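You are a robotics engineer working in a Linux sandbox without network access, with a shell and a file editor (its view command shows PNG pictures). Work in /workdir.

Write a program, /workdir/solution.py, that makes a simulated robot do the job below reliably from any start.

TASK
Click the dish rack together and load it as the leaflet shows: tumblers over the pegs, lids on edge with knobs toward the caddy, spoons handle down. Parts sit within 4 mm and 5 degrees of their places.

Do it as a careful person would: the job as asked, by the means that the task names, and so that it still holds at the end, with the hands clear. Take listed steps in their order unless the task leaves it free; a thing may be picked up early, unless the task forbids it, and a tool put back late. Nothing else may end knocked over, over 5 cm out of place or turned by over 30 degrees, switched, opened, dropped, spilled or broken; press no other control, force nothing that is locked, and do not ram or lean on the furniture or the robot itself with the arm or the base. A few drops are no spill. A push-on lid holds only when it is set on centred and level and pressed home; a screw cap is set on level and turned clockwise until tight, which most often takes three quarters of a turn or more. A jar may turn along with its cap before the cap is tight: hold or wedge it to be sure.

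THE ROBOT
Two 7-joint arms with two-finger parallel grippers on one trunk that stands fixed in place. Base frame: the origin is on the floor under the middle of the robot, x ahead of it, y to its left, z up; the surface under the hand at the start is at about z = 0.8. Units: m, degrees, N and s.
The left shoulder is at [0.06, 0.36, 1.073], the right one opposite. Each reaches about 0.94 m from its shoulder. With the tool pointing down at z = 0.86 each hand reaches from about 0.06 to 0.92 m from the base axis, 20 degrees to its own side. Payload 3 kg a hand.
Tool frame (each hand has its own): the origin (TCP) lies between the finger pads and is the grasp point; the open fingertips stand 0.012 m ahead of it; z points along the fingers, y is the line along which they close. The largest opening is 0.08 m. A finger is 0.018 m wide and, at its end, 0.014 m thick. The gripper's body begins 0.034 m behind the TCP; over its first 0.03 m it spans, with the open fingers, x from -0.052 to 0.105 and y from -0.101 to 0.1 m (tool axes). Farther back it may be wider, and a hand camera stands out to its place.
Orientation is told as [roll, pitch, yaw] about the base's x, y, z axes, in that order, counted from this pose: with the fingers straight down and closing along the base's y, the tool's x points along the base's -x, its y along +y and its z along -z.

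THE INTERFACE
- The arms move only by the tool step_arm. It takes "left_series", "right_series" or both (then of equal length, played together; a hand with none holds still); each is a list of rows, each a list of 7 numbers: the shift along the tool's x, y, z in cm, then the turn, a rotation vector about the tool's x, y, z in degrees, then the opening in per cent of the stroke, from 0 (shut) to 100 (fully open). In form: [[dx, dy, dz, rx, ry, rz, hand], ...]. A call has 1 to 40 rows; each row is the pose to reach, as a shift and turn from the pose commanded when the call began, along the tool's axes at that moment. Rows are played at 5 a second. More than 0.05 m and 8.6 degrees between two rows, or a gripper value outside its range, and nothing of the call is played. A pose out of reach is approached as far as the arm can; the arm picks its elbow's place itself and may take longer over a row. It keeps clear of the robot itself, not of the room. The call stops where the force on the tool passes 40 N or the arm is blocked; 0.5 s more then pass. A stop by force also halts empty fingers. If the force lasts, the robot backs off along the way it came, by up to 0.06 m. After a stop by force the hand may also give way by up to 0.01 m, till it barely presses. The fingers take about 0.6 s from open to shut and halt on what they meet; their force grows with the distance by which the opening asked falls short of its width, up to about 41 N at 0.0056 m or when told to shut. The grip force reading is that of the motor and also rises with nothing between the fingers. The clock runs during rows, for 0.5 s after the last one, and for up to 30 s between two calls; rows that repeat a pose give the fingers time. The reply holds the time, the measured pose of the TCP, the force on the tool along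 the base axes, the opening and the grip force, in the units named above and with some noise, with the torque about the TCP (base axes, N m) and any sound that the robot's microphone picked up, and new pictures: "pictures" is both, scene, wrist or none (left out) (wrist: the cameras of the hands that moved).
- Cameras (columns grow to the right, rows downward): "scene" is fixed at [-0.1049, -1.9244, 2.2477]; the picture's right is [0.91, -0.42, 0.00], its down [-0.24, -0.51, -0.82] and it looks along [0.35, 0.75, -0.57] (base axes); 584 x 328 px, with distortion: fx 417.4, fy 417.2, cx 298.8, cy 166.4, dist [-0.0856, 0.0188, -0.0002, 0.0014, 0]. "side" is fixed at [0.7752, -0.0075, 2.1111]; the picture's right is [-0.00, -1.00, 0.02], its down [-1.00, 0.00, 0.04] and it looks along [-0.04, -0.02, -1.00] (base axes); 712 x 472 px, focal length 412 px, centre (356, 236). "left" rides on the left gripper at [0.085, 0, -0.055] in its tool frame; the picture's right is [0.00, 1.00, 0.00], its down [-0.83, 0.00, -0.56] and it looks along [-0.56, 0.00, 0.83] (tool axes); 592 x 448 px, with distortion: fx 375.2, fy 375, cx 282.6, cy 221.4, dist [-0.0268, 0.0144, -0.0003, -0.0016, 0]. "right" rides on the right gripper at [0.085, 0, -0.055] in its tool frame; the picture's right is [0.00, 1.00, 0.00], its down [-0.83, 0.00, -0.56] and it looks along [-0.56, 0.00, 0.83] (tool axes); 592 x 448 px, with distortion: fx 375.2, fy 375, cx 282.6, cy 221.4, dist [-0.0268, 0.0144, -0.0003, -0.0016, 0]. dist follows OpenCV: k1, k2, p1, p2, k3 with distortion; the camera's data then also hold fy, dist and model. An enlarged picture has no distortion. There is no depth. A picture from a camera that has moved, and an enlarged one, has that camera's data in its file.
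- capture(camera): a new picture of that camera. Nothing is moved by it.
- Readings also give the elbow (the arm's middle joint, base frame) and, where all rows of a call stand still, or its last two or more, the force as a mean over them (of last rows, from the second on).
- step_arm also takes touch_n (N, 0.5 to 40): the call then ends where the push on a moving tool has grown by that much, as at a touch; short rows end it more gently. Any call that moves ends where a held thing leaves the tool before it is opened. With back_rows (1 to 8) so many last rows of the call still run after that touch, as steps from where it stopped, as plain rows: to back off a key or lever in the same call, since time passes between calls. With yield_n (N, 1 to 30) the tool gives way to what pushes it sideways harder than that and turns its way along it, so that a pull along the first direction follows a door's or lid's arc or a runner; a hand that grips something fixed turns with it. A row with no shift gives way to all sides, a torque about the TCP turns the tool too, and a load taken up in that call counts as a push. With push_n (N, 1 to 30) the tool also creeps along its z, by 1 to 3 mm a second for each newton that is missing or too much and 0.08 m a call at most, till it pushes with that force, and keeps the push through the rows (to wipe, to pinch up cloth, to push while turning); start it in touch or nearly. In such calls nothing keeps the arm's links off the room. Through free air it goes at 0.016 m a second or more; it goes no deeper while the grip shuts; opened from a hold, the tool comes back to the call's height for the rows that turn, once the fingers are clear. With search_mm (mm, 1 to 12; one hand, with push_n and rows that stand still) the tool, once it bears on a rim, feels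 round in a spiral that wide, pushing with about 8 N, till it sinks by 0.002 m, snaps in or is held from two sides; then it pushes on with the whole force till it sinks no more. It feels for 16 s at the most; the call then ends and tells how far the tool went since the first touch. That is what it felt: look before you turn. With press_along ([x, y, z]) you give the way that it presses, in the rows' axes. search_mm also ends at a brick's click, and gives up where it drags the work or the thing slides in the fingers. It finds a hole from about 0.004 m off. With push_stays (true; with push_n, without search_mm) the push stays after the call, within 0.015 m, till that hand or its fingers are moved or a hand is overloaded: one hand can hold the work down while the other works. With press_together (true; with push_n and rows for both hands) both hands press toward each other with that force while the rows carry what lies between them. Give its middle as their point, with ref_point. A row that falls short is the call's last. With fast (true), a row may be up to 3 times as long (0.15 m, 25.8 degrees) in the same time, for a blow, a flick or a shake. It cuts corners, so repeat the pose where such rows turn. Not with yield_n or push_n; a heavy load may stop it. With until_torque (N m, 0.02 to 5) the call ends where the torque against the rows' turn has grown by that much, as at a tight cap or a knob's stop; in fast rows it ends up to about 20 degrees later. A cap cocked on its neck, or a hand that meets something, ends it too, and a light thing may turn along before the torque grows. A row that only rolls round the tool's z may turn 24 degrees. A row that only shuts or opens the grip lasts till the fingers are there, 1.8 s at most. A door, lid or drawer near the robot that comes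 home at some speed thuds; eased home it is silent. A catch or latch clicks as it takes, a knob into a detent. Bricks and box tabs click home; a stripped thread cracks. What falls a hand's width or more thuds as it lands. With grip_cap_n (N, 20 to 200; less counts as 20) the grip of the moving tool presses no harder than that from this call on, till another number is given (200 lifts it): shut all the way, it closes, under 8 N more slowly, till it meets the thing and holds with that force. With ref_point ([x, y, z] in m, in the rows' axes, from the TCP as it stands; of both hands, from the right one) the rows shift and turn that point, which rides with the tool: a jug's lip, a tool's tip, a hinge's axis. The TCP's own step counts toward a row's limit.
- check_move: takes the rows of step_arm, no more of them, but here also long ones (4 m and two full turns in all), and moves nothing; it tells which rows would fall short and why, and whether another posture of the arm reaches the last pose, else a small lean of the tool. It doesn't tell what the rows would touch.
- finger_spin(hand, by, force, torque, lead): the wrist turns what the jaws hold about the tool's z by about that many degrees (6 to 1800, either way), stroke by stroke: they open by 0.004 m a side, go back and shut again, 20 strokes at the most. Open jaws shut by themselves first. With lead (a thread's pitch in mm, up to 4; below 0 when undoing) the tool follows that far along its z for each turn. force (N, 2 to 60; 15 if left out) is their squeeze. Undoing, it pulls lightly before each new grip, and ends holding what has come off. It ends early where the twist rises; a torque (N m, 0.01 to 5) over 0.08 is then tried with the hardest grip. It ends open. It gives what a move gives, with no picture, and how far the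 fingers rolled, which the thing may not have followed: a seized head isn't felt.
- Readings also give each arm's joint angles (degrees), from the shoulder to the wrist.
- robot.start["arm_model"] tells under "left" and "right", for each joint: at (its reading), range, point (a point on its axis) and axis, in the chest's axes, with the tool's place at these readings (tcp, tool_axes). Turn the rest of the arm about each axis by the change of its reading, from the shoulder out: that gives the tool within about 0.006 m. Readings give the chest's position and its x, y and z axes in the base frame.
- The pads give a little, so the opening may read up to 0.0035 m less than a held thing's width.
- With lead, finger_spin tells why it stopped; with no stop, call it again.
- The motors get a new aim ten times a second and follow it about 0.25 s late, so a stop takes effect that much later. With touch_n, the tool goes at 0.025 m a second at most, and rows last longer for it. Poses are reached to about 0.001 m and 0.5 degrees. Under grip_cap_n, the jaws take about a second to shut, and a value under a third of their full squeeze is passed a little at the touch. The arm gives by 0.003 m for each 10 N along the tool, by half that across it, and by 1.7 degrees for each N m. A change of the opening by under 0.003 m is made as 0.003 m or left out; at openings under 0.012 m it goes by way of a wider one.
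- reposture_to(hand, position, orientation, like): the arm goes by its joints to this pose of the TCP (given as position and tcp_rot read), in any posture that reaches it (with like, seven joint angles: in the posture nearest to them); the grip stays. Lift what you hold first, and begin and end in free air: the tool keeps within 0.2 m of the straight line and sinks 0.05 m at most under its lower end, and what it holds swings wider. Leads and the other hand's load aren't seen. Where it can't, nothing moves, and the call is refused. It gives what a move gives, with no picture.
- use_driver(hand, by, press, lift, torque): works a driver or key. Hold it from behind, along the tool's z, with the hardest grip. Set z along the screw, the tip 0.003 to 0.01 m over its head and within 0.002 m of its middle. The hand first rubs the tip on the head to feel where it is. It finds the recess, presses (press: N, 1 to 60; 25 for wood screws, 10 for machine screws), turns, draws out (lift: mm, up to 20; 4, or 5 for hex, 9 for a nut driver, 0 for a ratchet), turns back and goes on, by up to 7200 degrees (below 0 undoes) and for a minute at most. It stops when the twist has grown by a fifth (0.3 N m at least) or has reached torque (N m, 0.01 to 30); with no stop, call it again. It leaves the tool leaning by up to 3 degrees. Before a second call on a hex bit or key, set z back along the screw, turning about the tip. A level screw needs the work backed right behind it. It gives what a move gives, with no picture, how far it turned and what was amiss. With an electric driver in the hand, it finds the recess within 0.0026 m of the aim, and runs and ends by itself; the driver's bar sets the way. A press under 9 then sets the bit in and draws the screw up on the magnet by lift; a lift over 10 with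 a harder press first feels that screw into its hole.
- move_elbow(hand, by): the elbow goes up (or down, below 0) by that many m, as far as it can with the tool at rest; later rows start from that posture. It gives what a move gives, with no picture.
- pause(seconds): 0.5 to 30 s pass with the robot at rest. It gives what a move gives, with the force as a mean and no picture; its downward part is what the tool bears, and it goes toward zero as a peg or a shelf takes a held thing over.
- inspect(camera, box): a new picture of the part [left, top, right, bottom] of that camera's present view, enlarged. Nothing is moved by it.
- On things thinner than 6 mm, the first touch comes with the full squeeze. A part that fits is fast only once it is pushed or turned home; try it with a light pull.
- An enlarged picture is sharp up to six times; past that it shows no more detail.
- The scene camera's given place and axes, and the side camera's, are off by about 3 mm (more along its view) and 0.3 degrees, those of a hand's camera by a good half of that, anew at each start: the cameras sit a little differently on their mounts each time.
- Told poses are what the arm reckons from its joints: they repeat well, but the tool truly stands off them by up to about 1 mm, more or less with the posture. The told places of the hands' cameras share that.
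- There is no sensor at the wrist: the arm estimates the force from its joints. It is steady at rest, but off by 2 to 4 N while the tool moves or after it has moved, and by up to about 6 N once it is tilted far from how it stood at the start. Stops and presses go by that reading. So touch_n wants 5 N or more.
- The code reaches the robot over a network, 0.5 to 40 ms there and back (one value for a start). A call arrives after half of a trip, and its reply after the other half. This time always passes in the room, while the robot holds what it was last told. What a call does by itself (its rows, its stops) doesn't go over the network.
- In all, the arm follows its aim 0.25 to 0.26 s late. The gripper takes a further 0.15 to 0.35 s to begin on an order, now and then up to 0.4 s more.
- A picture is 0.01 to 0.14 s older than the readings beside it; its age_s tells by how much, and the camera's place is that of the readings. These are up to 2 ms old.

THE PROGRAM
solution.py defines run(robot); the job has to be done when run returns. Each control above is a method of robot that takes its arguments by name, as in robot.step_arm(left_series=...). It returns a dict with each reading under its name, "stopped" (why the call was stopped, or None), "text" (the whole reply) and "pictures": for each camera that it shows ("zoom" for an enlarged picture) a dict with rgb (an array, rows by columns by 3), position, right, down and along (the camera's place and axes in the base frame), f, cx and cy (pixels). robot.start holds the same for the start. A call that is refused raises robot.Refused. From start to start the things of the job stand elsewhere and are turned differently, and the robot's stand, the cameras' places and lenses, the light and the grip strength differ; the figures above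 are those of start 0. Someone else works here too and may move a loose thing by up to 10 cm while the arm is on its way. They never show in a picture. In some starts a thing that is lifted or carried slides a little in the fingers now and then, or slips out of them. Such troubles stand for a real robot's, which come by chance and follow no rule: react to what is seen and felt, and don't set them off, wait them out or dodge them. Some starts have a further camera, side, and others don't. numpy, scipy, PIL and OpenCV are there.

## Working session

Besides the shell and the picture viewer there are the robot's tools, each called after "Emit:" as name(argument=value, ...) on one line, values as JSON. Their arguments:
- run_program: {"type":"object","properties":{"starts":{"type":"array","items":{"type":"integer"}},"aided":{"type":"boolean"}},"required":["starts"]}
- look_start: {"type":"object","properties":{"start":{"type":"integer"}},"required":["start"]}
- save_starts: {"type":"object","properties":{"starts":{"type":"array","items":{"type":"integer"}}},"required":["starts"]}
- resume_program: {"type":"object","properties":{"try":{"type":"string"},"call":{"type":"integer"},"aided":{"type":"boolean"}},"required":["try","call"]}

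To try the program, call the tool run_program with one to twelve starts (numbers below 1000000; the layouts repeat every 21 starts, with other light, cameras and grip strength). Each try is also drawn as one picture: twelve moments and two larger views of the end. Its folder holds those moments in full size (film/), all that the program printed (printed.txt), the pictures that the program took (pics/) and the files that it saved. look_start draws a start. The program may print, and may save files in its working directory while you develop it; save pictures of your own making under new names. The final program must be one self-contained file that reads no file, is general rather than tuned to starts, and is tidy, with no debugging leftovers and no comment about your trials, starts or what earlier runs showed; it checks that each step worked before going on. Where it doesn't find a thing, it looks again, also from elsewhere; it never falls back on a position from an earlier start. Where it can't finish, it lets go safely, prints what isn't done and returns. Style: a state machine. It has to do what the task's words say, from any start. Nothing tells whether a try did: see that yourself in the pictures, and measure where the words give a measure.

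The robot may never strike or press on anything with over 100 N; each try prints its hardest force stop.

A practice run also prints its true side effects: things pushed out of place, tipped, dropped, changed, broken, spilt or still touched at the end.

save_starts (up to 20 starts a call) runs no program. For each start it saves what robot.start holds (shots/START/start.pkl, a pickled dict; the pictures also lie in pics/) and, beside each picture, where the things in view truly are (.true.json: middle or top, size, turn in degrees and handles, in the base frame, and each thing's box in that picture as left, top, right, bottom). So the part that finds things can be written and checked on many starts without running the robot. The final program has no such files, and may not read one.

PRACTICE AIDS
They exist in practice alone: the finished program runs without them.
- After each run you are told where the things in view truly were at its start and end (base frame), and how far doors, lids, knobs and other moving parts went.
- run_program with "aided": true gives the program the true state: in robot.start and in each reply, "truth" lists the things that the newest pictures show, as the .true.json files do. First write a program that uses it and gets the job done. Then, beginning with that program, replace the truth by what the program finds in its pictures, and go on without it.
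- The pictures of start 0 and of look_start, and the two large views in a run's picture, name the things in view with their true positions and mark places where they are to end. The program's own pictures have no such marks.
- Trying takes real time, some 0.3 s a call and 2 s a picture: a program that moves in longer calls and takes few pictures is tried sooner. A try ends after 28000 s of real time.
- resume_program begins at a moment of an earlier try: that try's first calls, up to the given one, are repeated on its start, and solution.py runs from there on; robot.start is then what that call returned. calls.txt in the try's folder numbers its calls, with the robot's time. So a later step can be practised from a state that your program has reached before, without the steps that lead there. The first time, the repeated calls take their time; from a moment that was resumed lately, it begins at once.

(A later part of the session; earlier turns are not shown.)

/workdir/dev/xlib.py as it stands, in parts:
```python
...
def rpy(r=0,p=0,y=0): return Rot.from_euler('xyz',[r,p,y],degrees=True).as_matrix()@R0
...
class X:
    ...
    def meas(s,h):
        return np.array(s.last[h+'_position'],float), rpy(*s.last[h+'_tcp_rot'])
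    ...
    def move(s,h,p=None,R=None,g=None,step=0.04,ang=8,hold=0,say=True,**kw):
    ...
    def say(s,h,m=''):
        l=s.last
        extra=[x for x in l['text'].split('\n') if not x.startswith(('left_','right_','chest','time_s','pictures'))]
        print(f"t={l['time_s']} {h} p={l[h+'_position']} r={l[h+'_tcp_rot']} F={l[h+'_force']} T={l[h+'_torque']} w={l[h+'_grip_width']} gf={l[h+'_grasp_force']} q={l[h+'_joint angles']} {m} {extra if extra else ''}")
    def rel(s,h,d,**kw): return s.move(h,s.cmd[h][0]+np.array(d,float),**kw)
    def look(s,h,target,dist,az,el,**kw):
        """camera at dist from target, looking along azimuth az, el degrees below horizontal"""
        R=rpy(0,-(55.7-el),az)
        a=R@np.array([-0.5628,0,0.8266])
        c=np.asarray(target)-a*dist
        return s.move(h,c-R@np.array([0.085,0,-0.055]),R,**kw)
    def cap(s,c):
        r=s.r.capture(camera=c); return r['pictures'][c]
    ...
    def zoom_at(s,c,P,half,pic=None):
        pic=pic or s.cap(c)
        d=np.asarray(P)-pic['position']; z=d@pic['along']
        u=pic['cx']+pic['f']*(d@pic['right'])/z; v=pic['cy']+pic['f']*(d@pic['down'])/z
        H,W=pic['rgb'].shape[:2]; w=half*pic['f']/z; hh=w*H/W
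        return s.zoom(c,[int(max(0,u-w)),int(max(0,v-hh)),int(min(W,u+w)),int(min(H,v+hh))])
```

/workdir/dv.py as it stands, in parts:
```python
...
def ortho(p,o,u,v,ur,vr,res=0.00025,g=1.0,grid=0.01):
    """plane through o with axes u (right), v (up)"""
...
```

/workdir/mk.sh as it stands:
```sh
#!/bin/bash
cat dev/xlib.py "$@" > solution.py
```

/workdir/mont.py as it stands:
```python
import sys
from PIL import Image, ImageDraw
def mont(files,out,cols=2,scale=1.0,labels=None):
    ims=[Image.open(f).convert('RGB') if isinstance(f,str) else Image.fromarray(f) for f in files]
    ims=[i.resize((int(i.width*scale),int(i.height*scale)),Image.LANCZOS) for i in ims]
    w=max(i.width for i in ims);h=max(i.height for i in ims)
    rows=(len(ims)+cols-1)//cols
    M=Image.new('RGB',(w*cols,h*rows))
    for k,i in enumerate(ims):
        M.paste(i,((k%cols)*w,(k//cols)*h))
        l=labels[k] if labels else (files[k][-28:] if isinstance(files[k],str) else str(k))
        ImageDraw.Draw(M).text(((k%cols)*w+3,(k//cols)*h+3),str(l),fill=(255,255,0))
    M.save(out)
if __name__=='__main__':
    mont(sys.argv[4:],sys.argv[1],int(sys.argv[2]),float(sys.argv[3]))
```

View /workdir/v/a.png

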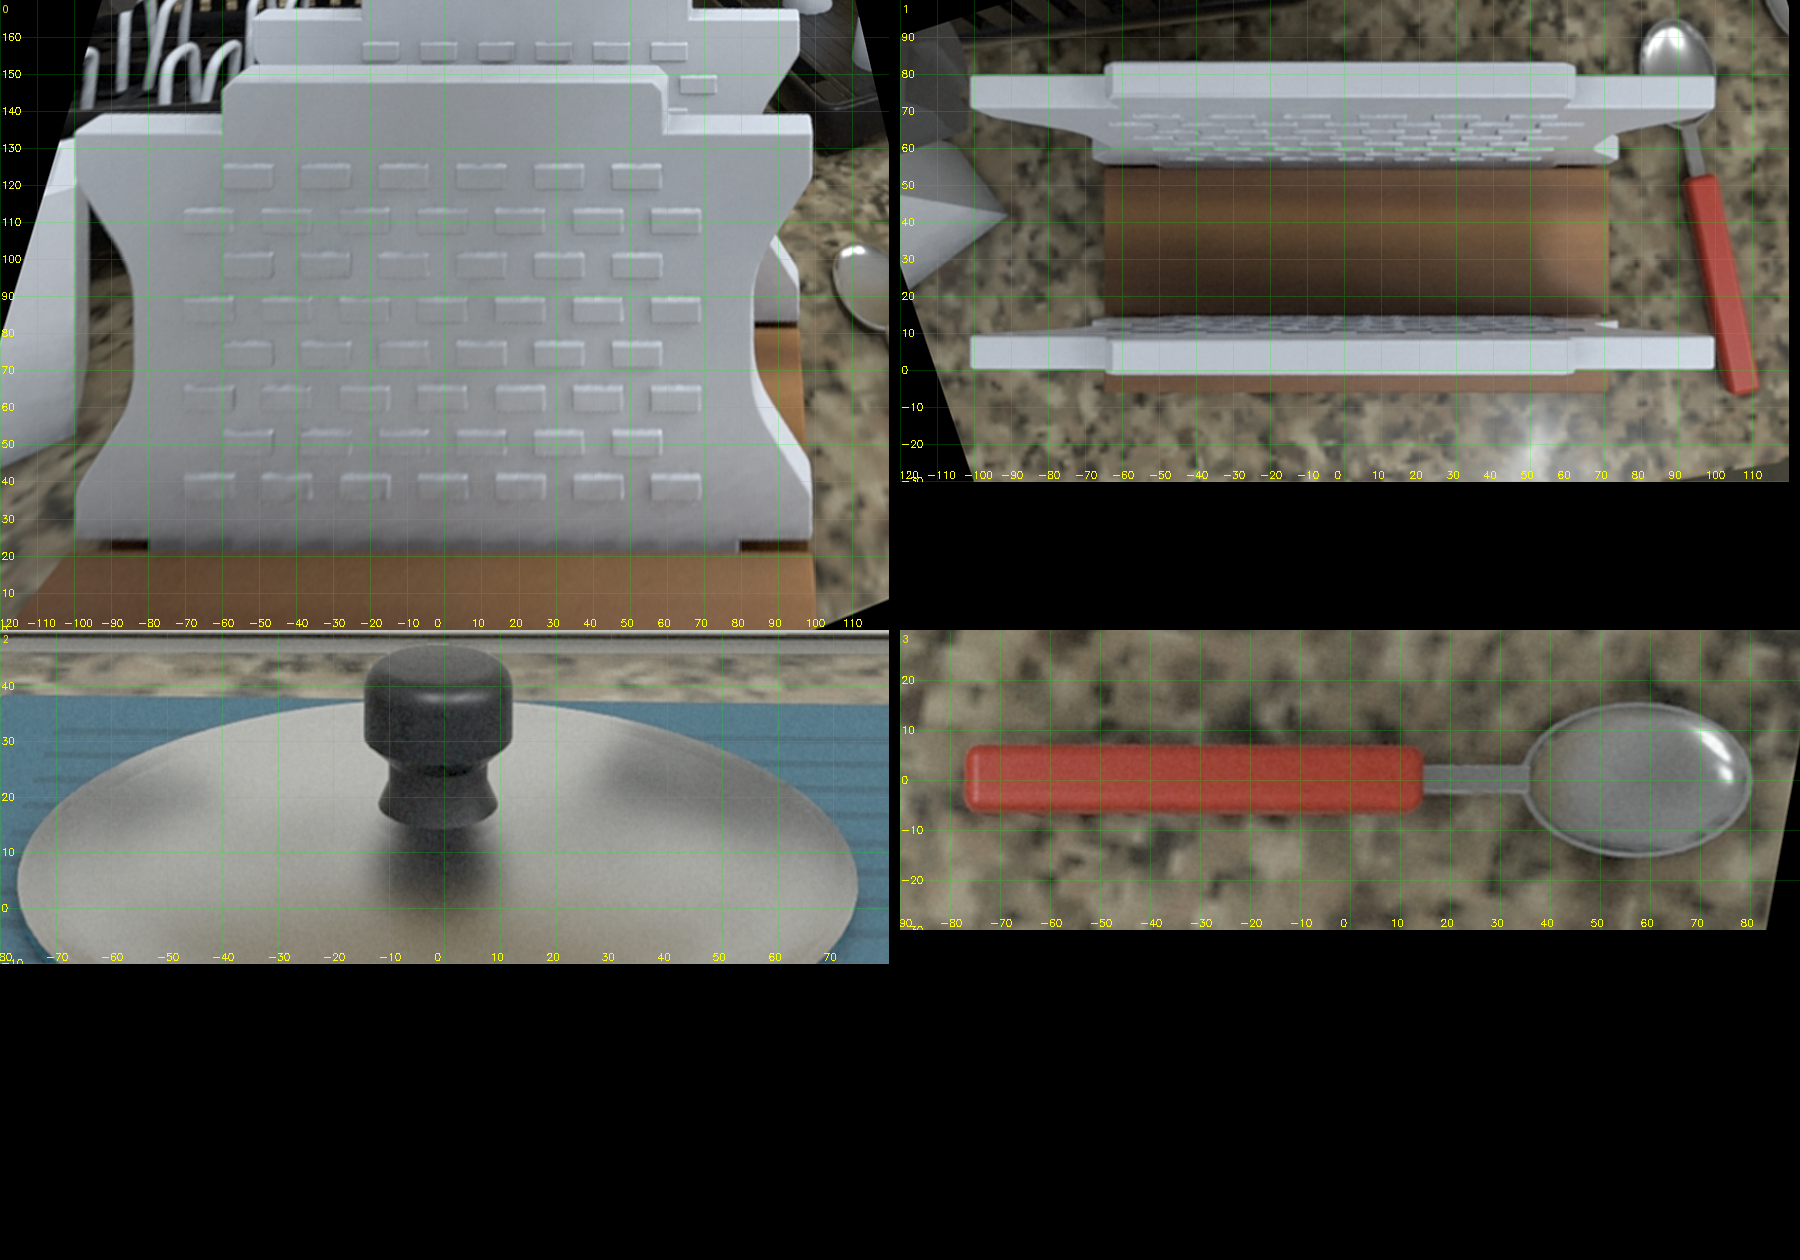

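```bash
cd /workdir; cat > dev/e3.py <<'E'
def run(robot):
    x=X(robot); D={}
    P=np.array([0.55,0.12,1.12])
    x.move('right',[0.5,-0.4,1.15],rpy(0,0,30))
    x.move('left',P,rpy())
    x.look('right',P+[0,0,0.04],0.50,90,5,hold=2)
    def shot(n):
        pic=x.cap('right'); D[n]=pic; D[n+'_z']=x.zoom_at('right',P+[0,0,0.06],0.2,pic); D[n+'_pose']=x.meas('left')
        D[n+'_t']=x.zoom_at('right',P+[0,0,0.01],0.09,pic)
    shot('a')
    x.move('left',P,rpy(0,0,-90),hold=2); shot('b')
    x.move('left',P,g=0,hold=4); shot('c')
    x.move('left',P,rpy(0,0,90),g=50,hold=2); shot('d')
    x.move('left',P,rpy(-75,0,0),g=100,hold=2); shot('e')
    pickle.dump(D,open('D.pkl','wb'))
E
./mk.sh dev/e3.py
```

```text
(no output)
```

Emit:
run_program(starts=[3])

```text
start 3: the program ran to its end; ended at 23 s after 22 calls; force stops 0; side effects: none; picture: runs/007_start3/film.png
truly, at the start (base frame, m): rack base middle [0.797, -0.098, 0.829], turned -163.0 degrees; small tumbler middle [0.467, -0.405, 0.844], turned -91.0 degrees; small tumbler middle [0.464, -0.51, 0.844], turned -91.0 degrees; small tumbler middle [0.461, -0.615, 0.844], turned -91.0 degrees; small tumbler middle [0.562, -0.408, 0.844], turned -91.0 degrees; small tumbler middle [0.559, -0.513, 0.844], turned -91.0 degrees; small tumbler middle [0.556, -0.618, 0.844], turned -91.0 degrees; rack basket middle [0.726, 0.358, 0.837], turned 177.0 degrees; large washed lid middle [0.856, -0.43, 0.823], turned -91.0 degrees; large washed lid middle [0.851, -0.615, 0.823], turned -91.0 degrees; small washed lid middle [0.686, -0.431, 0.823], turned -91.0 degrees; small washed lid middle [0.682, -0.596, 0.823], turned -91.0 degrees; spoon caddy middle [0.517, 0.431, 0.842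], turned -63.0 degrees; red-handled spoon middle [0.5, 0.044, 0.805], turned 92.0 degrees; red-handled spoon middle [0.526, -0.021, 0.805], turned 100.0 degrees; red-handled spoon middle [0.516, -0.099, 0.805], turned 99.0 degrees
truly, at the end (base frame, m): rack base middle [0.797, -0.098, 0.829], turned -163.0 degrees; small tumbler middle [0.467, -0.405, 0.844], turned -91.0 degrees; small tumbler middle [0.464, -0.51, 0.844], turned -91.0 degrees; small tumbler middle [0.461, -0.615, 0.844], turned -91.0 degrees; small tumbler middle [0.562, -0.408, 0.844], turned -91.0 degrees; small tumbler middle [0.559, -0.513, 0.844], turned -91.0 degrees; small tumbler middle [0.556, -0.618, 0.844], turned -91.0 degrees; rack basket middle [0.726, 0.358, 0.837], turned 177.0 degrees; large washed lid middle [0.856, -0.43, 0.823], turned -91.0 degrees; large washed lid middle [0.851, -0.615, 0.823], turned -91.0 degrees; small washed lid middle [0.686, -0.431, 0.823], turned -91.0 degrees; small washed lid middle [0.682, -0.596, 0.823], turned -91.0 degrees; spoon caddy middle [0.517, 0.431, 0.842], turned -63.0 degrees; red-handled spoon middle [0.5, 0.044, 0.805], turned 92.0 degrees; red-handled spoon middle [0.526, -0.021, 0.805], turned 100.0 degrees; red-handled spoon middle [0.516, -0.099, 0.805], turned 99.0 degrees
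t=1.4 right p=[0.4996, -0.3997, 1.1506] r=[-0.1, -0.3, 30.4] F=[0.8, -0.2, 0.2] T=[-0.09, 0.01, 0.15] w=0.0799 gf=0.1 q=[3.5, -21.6, -7.6, 129.4, -2.8, 71.8, -33.2] err [-0.4  0.3  0.6] 0.5 ["right joints allow a turn about the tool's z of: [160.0, -230.0]"]
t=3.8 left p=[0.5488, 0.1211, 1.1206] r=[0.0, -0.1, 0.1] F=[1.2, -0.5, -1.1] T=[0.07, 0.16, -0.12] w=0.0799 gf=0.1 q=[28.2, -2.5, -2.1, 114.2, -0.1, 68.3, 26.3] err [-1.2  1.1  0.6] 0.1 ["left joints allow a turn about the tool's z of: [230.0, -90.0]"]
t=6.7 right p=[0.5501, -0.2816, 1.2352] r=[-0.3, -50.7, 90.4] F=[-0.4, 0.1, -0.6] T=[0.08, -0.24, 0.11] w=0.0799 gf=0.0 q=[23.8, -13.5, -29.3, 116.2, 44.4, 83.3, -103.3] err [0.1 0.1 0.2] 0.3 ["right joints allow a turn about the tool's z of: [220.0, -170.0]"]
t=10.8 left p=[0.5501, 0.1206, 1.1206] r=[-0.1, 0.0, -90.0] F=[-0.3, 0.1, 0.6] T=[-0.1, -0.11, -0.04] w=0.0799 gf=0.1 q=[28.6, -2.2, -2.6, 113.7, -0.1, 68.6, -63.9] err [0.1 0.6 0.6] 0.1 ["left joints allow a turn about the tool's z of: [140.0, -180.0]"]
t=13.2 left p=[0.5501, 0.1207, 1.1207] r=[-0.1, 0.0, -90.0] F=[-0.3, 0.2, 0.5] T=[-0.12, -0.11, -0.03] w=0.0 gf=26.3 q=[28.6, -2.2, -2.6, 113.7, -0.1, 68.6, -63.9] err [0.1 0.7 0.7] 0.1 ["left joints allow a turn about the tool's z of: [140.0, -180.0]"]
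t=18.7 left p=[0.5503, 0.1204, 1.1203] r=[-0.1, 0.0, 90.2] F=[0.5, -0.5, 0.2] T=[0.28, 0.03, -0.06] w=0.0401 gf=0.1 q=[23.9, -2.2, 2.2, 113.9, 0.0, 68.3, 116.2] err [0.3 0.4 0.3] 0.2 ["left joints allow a turn about the tool's z of: [320.0, 0.0]"]
t=22.5 left p=[0.5503, 0.1201, 1.1204] r=[-75.0, 0.1, -0.1] F=[0.7, -0.6, 2.0] T=[0.18, 0.0, -0.21] w=0.0799 gf=0.1 q=[44.1, -3.3, -36.3, 130.3, 81.0, 73.7, -35.4] err [0.3 0.1 0.4] 0.1 ["left joints allow a turn about the tool's z of: [170.0, -150.0]"]
```

```bash
cd /workdir; cat > m3.py <<'E'
from dv import *
D=pickle.load(open('runs/007_start3/D.pkl','rb'))
ims=[]
for n,ax in (('a',0),('b',1),('d',1)):
    p,R=D[n+'_pose']; ims.append(ortho(D[n+'_z'],p,R[:,ax],-R[:,2],(-0.13,0.13),(-0.03,0.23),0.0004,0.7))
for n,ax in (('a',0),('c',1)):
    p,R=D[n+'_pose']; ims.append(ortho(D[n+'_t'],p,R[:,ax],-R[:,2],(-0.065,0.065),(-0.03,0.08),0.0002,0.7))
p,R=D['e_pose']; ims.append(ortho(D['e_z'],p-R[:,2]*0.04,R[:,0],R[:,1],(-0.13,0.13),(-0.13,0.13),0.0004,0.7))
mont(ims,'v/a.png',3)
E
python3 m3.py
```

```text
(no output)
```

View /workdir/v/a.png

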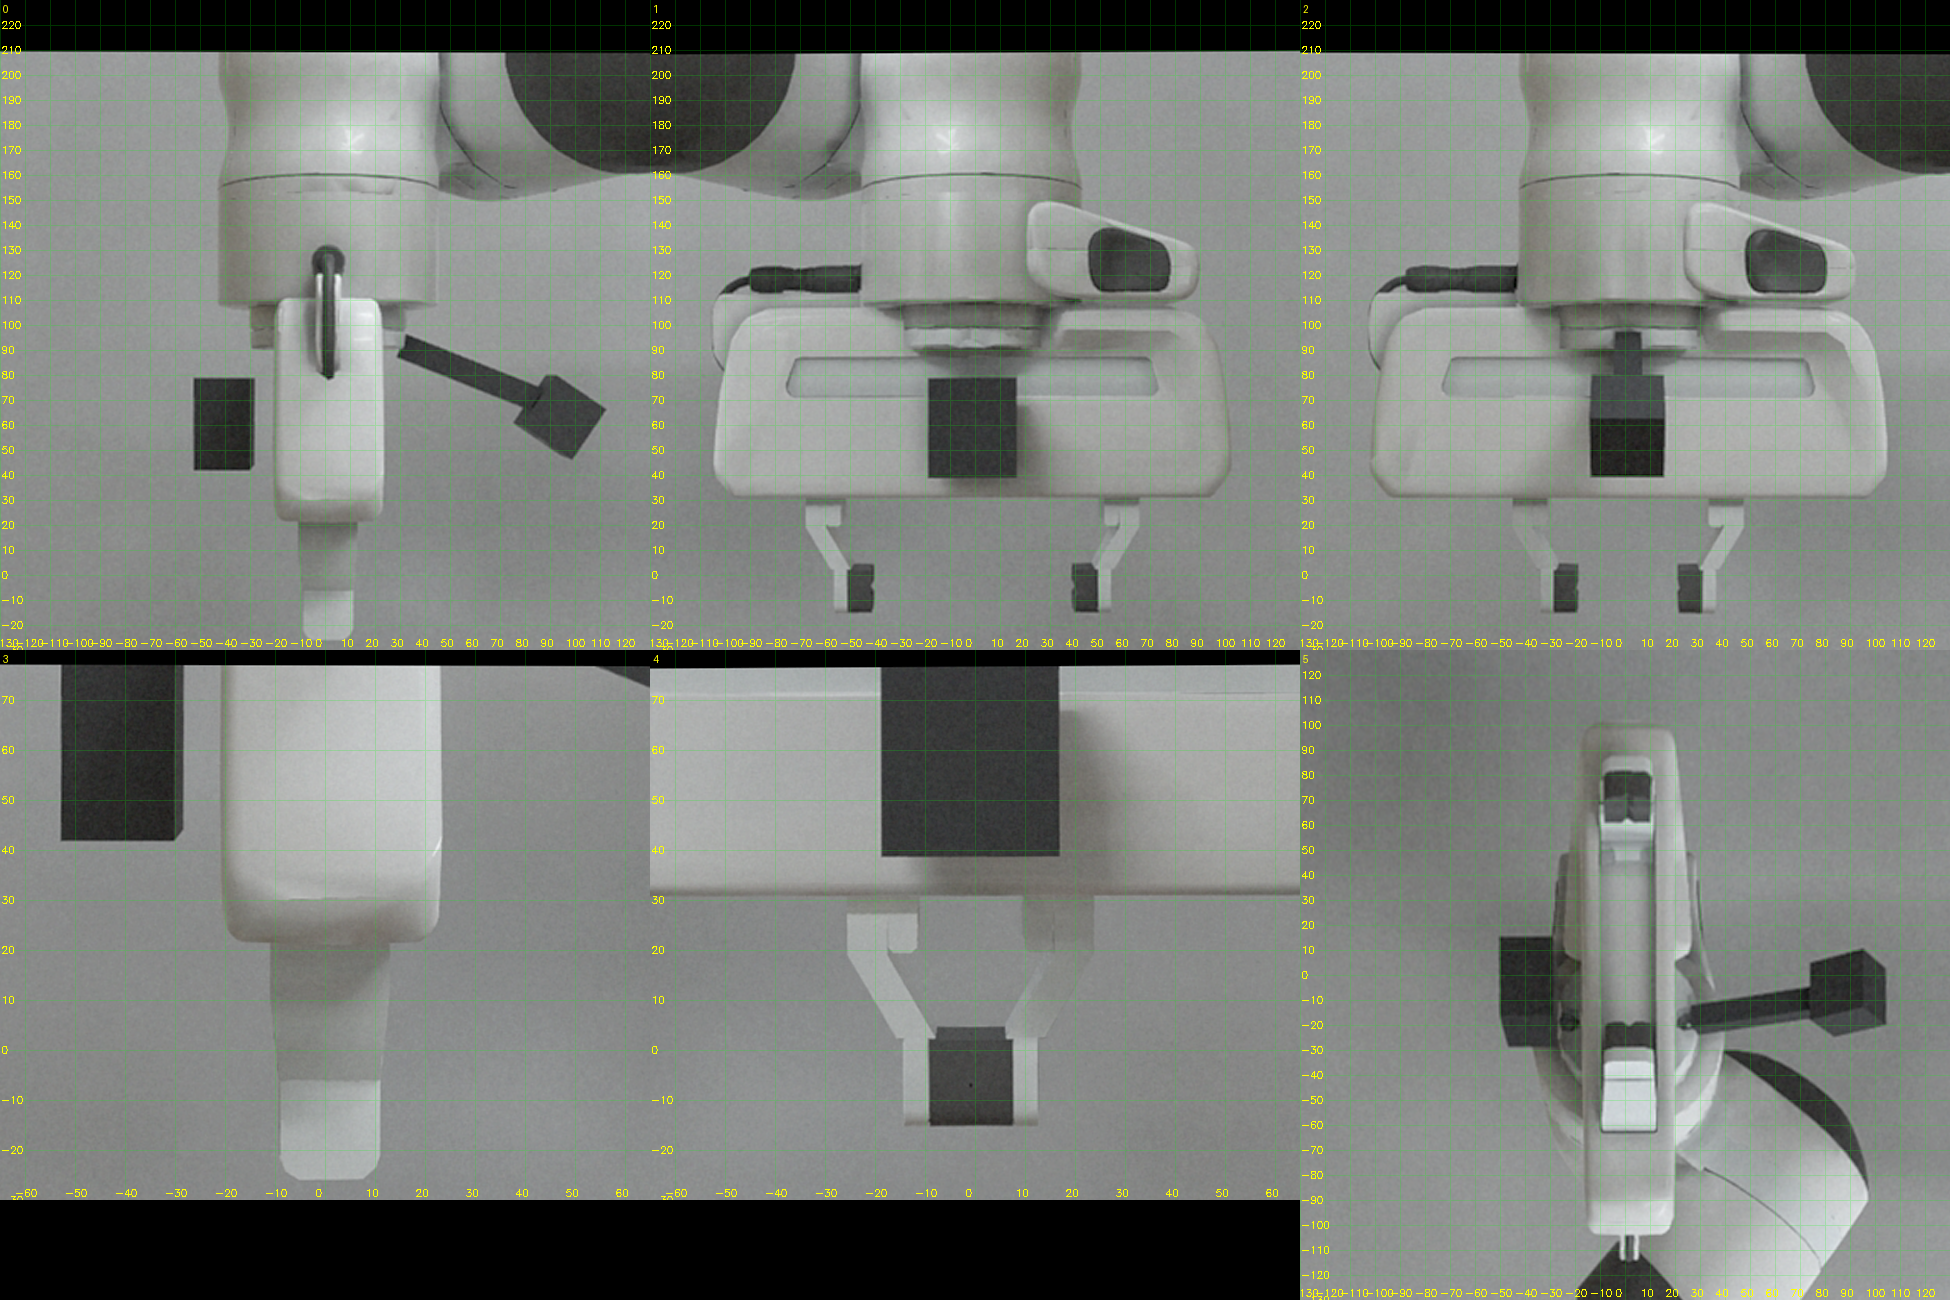

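```bash
cd /workdir; cat >> dev/xlib.py <<'E'
def Rz(a): return Rot.from_euler('z',a,degrees=True).as_matrix()
def tool(az,tilt=0,roll=0):
    """tool leaning so that it points toward azimuth az by tilt; roll 0: camera behind/below"""
    return rpy(0,-tilt,az)@Rz(roll)
def truth(x,name,cam='side'):
    r=x.r.capture(camera=cam); out=[t for t in r.get('truth',[]) if name in t['name']]
    for t in out: print('   TRUTH',t['name'],t['centre'],t['yaw'],t['tilt'],t['foot_top_z'])
    return out
def weigh(x,h):
    x.last=x.r.pause(seconds=0.6); x.say(h,'pause')
E
cat > dev/e4.py <<'E'
def run(robot):
    x=X(robot); h='right'
    c=np.array([0.798,-0.097,0.8]); 
    peg=c+Rz(17)@np.array([-0.0485,0,0.052])
    R=tool(17,0)
    x.move(h,peg+[0,0,0.12],R,g=60); x.move(h,peg,step=0.02,hold=1); weigh(x,h)
    x.move(h,g=0,hold=1,pictures='wrist'); weigh(x,h)
    x.rel(h,[0,0,0.03],step=0.01); weigh(x,h); truth(x,'base')
    x.move(h,[0.745-0.0485,-0.115,0.882],tool(0),step=0.01,ang=3,pictures='wrist'); truth(x,'base')
    x.rel(h,[0,0,-0.032],step=0.005,touch_n=6)
    x.move(h,g=60,hold=1); x.rel(h,[0,0,0.17]); truth(x,'base')
    # near panel with the right hand
    u=np.array([0.17267,0.98498,0]); n=np.array([0.98498,-0.17267,0])
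    top=np.array([0.46956,0.19458,0.948])+n*0.0045
    R=tool(80.06,20)
    x.move('left',[0.35,0.40,1.2],rpy())
    x.move(h,top+[0,0,0.08],R,g=40,pictures='wrist')
    x.move(h,top+[0,0,-0.008],step=0.02,hold=2,pictures='wrist'); weigh(x,h)
    x.move(h,g=0,hold=1,pictures='wrist'); weigh(x,h)
    x.rel(h,[0,0,0.06],step=0.01,pictures='wrist'); weigh(x,h)
    x.move(h,[0.6,-0.1,1.1],tool(0,20),step=0.03,pictures='wrist'); weigh(x,h)
    x.look('left',[0.6,-0.1,1.04],0.5,-90,20,hold=2,pictures='wrist')
    x.zoom_at('left',[0.6,-0.1,1.04],0.15)
E
./mk.sh dev/e4.py
```

```text
(no output)
```

Emit:
run_program(starts=[3], aided=true)

```text
start 3: the program ran to its end; ended at 40 s after 27 calls; force stops 0; side effects: drain panel is still touched; picture: runs/008_start3/film.png
truly, at the start (base frame, m): rack base middle [0.797, -0.098, 0.829], turned -163.0 degrees; small tumbler middle [0.467, -0.405, 0.844], turned -91.0 degrees; small tumbler middle [0.464, -0.51, 0.844], turned -91.0 degrees; small tumbler middle [0.461, -0.615, 0.844], turned -91.0 degrees; small tumbler middle [0.562, -0.408, 0.844], turned -91.0 degrees; small tumbler middle [0.559, -0.513, 0.844], turned -91.0 degrees; small tumbler middle [0.556, -0.618, 0.844], turned -91.0 degrees; rack basket middle [0.726, 0.358, 0.837], turned 177.0 degrees; large washed lid middle [0.856, -0.43, 0.823], turned -91.0 degrees; large washed lid middle [0.851, -0.615, 0.823], turned -91.0 degrees; small washed lid middle [0.686, -0.431, 0.823], turned -91.0 degrees; small washed lid middle [0.682, -0.596, 0.823], turned -91.0 degrees; spoon caddy middle [0.517, 0.431, 0.842], turned -63.0 degrees; red-handled spoon middle [0.5, 0.044, 0.805], turned 92.0 degrees; red-handled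 spoon middle [0.526, -0.021, 0.805], turned 100.0 degrees; red-handled spoon middle [0.516, -0.099, 0.805], turned 99.0 degrees
truly, at the end (base frame, m): rack base middle [0.743, -0.113, 0.829], turned -177.0 degrees; small tumbler middle [0.467, -0.405, 0.844], turned -91.0 degrees; small tumbler middle [0.464, -0.51, 0.844], turned -91.0 degrees; small tumbler middle [0.461, -0.615, 0.844], turned -91.0 degrees; small tumbler middle [0.562, -0.408, 0.844], turned -91.0 degrees; small tumbler middle [0.559, -0.513, 0.844], turned -91.0 degrees; small tumbler middle [0.556, -0.618, 0.844], turned -91.0 degrees; rack basket middle [0.733, 0.359, 0.837], turned 179.0 degrees; large washed lid middle [0.856, -0.43, 0.823], turned -91.0 degrees; large washed lid middle [0.851, -0.615, 0.823], turned -91.0 degrees; small washed lid middle [0.686, -0.431, 0.823], turned -91.0 degrees; small washed lid middle [0.682, -0.596, 0.823], turned -91.0 degrees; spoon caddy middle [0.517, 0.431, 0.842], turned -63.0 degrees; red-handled spoon middle [0.501, 0.043, 0.805], turned 90.0 degrees; red-handled spoon middle [0.526, -0.021, 0.805], turned 100.0 degrees; red-handled spoon middle [0.516, -0.099, 0.805], turned 99.0 degrees
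59]
t=20.3 left p=[0.3502, 0.4001, 1.2009] r=[0.0, 0.0, 0.1] F=[0.5, -0.4, -1.1] T=[0.03, -0.04, 0.1] w=0.0799 gf=0.0 q=[23.3, -52.8, -19.9, 140.7, -15.7, 90.3, 11.0] err [0.2 0.1 0.9] 0.1 ["left joints allow a turn about the tool's z of: [270.0, -200.0]"]
t=23.0 right p=[0.4752, 0.1941, 1.0276] r=[-0.1, -19.8, 80.0] F=[0.4, 0.3, 0.0] T=[0.01, -0.04, 0.06] w=0.0324 gf=0.1 q=[26.1, 21.6, 28.2, 104.8, -1.0, 38.4, -28.2] err [ 1.2  0.3 -0.4] 0.2 ["right joints allow a turn about the tool's z of: [160.0, -210.0]"]
t=24.9 right p=[0.4748, 0.1944, 0.9398] r=[0.0, -20.0, 79.8] F=[-0.3, 0.2, 0.1] T=[-0.04, -0.09, 0.24] w=0.0324 gf=0.0 q=[28.1, 28.9, 25.7, 108.1, -4.4, 28.1, -27.1] err [ 0.8  0.6 -0.2] 0.3 ["right joints allow a turn about the tool's z of: [170.0, -210.0]"]
t=26.0 right p=[0.4748, 0.1945, 0.94] r=[0.0, -20.0, 79.8] F=[-0.3, 0.2, 0.1] T=[-0.04, -0.09, 0.24] w=0.0324 gf=0.0 q=[28.1, 28.9, 25.7, 108.1, -4.4, 28.1, -27.1] pause 
t=27.3 right p=[0.4749, 0.1944, 0.94] r=[-0.1, -20.0, 79.9] F=[-0.1, 0.2, -0.1] T=[-0.04, -0.07, 0.3] w=0.0101 gf=33.8 q=[28.1, 28.9, 25.7, 108.1, -4.5, 28.1, -27.1] err [0.9 0.6 0. ] 0.2 ["right joints allow a turn about the tool's z of: [170.0, -210.0]"]
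t=28.4 right p=[0.4749, 0.1944, 0.94] r=[-0.1, -20.0, 79.9] F=[-0.2, 0.4, 0.0] T=[-0.02, -0.06, 0.31] w=0.0101 gf=33.8 q=[28.1, 28.9, 25.7, 108.1, -4.4, 28.1, -27.1] pause 
t=30.4 right p=[0.4756, 0.1938, 1.0001] r=[0.0, -19.9, 79.8] F=[-0.2, 0.5, -2.6] T=[-0.05, 0.04, 0.06] w=0.0101 gf=34.3 q=[26.3, 23.6, 27.8, 106.3, -2.0, 34.9, -27.9] err [ 1.6 -0.   0.1] 0.3 ["right joints allow a turn about the tool's z of: [160.0, -210.0]"]
t=31.5 right p=[0.4755, 0.1938, 1.0002] r=[0.0, -20.0, 79.8] F=[-0.3, 0.4, -2.5] T=[-0.04, 0.04, 0.06] w=0.0101 gf=33.8 q=[26.3, 23.6, 27.8, 106.3, -2.0, 34.9, -27.9] pause 
t=34.4 right p=[0.6013, -0.0991, 1.1002] r=[0.0, -19.8, 0.0] F=[-1.5, -0.7, -0.9] T=[0.0, -0.15, 0.02] w=0.0101 gf=34.1 q=[17.7, -0.4, 9.7, 120.1, -13.1, 43.2, 35.5] err [1.3 0.9 0.2] 0.2 ["right joints allow a turn about the tool's z of: [80.0, -240.0]"]
t=35.5 right p=[0.6011, -0.0995, 1.1003] r=[0.0, -19.9, 0.2] F=[-0.9, -0.9, -1.2] T=[0.08, 0.02, 0.11] w=0.0101 gf=33.8 q=[17.7, -0.4, 9.6, 120.2, -13.0, 43.2, 35.4] pause 
t=39.6 left p=[0.5997, 0.2693, 1.2169] r=[0.0, -35.4, -90.0] F=[0.6, 0.0, 0.3] T=[-0.02, 0.17, -0.29] w=0.0799 gf=0.2 q=[90.1, -34.5, -74.2, 108.2, 0.9, 71.6, -74.4] err [-0.3  0.7  0.5] 0.3 ["left joints allow a turn about the tool's z of: [170.0, -210.0]"]
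```

```bash
cd /workdir; head -18 runs/008_start3/printed.txt | cut -c1-230; python3 mont.py v/a.png 3 0.9 $(ls runs/008_start3/pics/*.png | grep -v -e 000_ -e side)
```

```text
t=2.4 right p=[0.751, -0.1112, 0.9719] r=[-0.3, 0.1, 16.8] F=[0.8, 0.3, 0.1] T=[0.05, -0.04, 0.05] w=0.048 gf=0.1 q=[14.6, 39.5, 7.3, 75.5, -5.4, 65.4, 5.7] err [-0.6 -0.  -0.1] 0.4 ["right joints allow a turn about the tool's z o
t=4.3 right p=[0.7513, -0.1114, 0.8523] r=[-0.2, -0.1, 16.8] F=[0.4, -0.8, 0.5] T=[0.05, -0.1, 0.16] w=0.048 gf=0.1 q=[15.0, 48.1, 6.5, 78.9, -6.3, 53.3, 6.2] err [-0.3 -0.2  0.3] 0.3 ["right joints allow a turn about the tool's z
t=5.4 right p=[0.7513, -0.1114, 0.8524] r=[-0.2, -0.1, 16.8] F=[0.4, -0.8, 0.5] T=[0.05, -0.1, 0.16] w=0.048 gf=0.0 q=[15.0, 48.1, 6.5, 78.9, -6.3, 53.2, 6.2] pause 
t=6.7 right p=[0.7514, -0.1117, 0.8524] r=[-0.2, -0.1, 16.8] F=[0.6, -1.7, 0.3] T=[0.03, -0.07, 0.12] w=0.0278 gf=33.9 q=[14.9, 48.1, 6.5, 78.9, -6.2, 53.2, 6.2] err [-0.2 -0.5  0.4] 0.3 ["right joints allow a turn about the tool'
t=7.8 right p=[0.7514, -0.1117, 0.8524] r=[-0.2, -0.1, 16.8] F=[0.6, -2.0, 0.3] T=[0.04, -0.05, 0.13] w=0.0278 gf=33.4 q=[14.9, 48.1, 6.5, 78.9, -6.2, 53.2, 6.2] pause 
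t=9.1 right p=[0.7512, -0.1112, 0.8817] r=[-0.2, 0.0, 16.8] F=[0.0, -1.2, -2.5] T=[-0.1, 0.14, -0.06] w=0.0278 gf=34.3 q=[14.9, 45.5, 6.7, 79.0, -6.0, 55.9, 6.1] err [-0.4 -0.  -0.3] 0.3 ["right joints allow a turn about the tool'
t=10.2 right p=[0.7512, -0.1112, 0.8818] r=[-0.2, -0.1, 16.8] F=[-0.2, -0.9, -2.5] T=[-0.05, 0.17, 0.05] w=0.0278 gf=33.7 q=[14.9, 45.5, 6.7, 79.0, -6.0, 55.8, 6.1] pause 
   TRUTH rack base [0.794, -0.098, 0.849] -163.0 11 [0.799, 0.9]
t=11.9 right p=[0.6961, -0.115, 0.8821] r=[0.0, -0.1, 0.2] F=[0.3, -1.3, -2.7] T=[0.15, 0.2, 0.13] w=0.0274 gf=34.3 q=[17.4, 35.7, 4.2, 95.9, -3.3, 48.4, 22.9] err [-0.4  0.   0.1] 0.2 ["right joints allow a turn about the tool's 
   TRUTH rack base [0.741, -0.113, 0.849] -177.0 11 [0.799, 0.899]
t=14.2 right p=[0.6955, -0.1154, 0.854] r=[0.0, -0.1, 0.1] F=[-1.1, -0.6, -2.7] T=[0.08, -0.08, 0.27] w=0.0274 gf=33.6 q=[17.5, 38.3, 4.0, 96.1, -3.6, 45.6, 23.1] err [-1.  -0.4  4. ] 0.1 ["right joints allow a turn about the tool
t=15.5 right p=[0.6955, -0.1154, 0.8541] r=[0.0, -0.1, 0.1] F=[-1.0, -0.8, 0.0] T=[0.08, -0.08, 0.28] w=0.0482 gf=0.1 q=[17.5, 38.3, 4.0, 96.1, -3.6, 45.6, 23.1] err [0.  0.  0.1] 0.0 ["right joints allow a turn about the tool's z
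t=17.0 right p=[0.6963, -0.1153, 1.0236] r=[0.0, -0.1, 0.1] F=[-0.6, -0.1, 0.3] T=[0.07, -0.08, 0.05] w=0.0482 gf=0.0 q=[17.1, 25.7, 4.8, 89.9, -2.4, 64.3, 22.4] err [ 0.8  0.1 -0.4] 0.0 ["right joints allow a turn about the tool'
   TRUTH rack base [0.743, -0.113, 0.829] -177.0 0 [0.8, 0.859]
t=20.3 left p=[0.3502, 0.4001, 1.2009] r=[0.0, 0.0, 0.1] F=[0.5, -0.4, -1.1] T=[0.03, -0.04, 0.1] w=0.0799 gf=0.0 q=[23.3, -52.8, -19.9, 140.7, -15.7, 90.3, 11.0] err [0.2 0.1 0.9] 0.1 ["left joints allow a turn about the tool's z
t=23.0 right p=[0.4752, 0.1941, 1.0276] r=[-0.1, -19.8, 80.0] F=[0.4, 0.3, 0.0] T=[0.01, -0.04, 0.06] w=0.0324 gf=0.1 q=[26.1, 21.6, 28.2, 104.8, -1.0, 38.4, -28.2] err [ 1.2  0.3 -0.4] 0.2 ["right joints allow a turn about the to
t=24.9 right p=[0.4748, 0.1944, 0.9398] r=[0.0, -20.0, 79.8] F=[-0.3, 0.2, 0.1] T=[-0.04, -0.09, 0.24] w=0.0324 gf=0.0 q=[28.1, 28.9, 25.7, 108.1, -4.4, 28.1, -27.1] err [ 0.8  0.6 -0.2] 0.3 ["right joints allow a turn about the t
t=26.0 right p=[0.4748, 0.1945, 0.94] r=[0.0, -20.0, 79.8] F=[-0.3, 0.2, 0.1] T=[-0.04, -0.09, 0.24] w=0.0324 gf=0.0 q=[28.1, 28.9, 25.7, 108.1, -4.4, 28.1, -27.1] pause 
```

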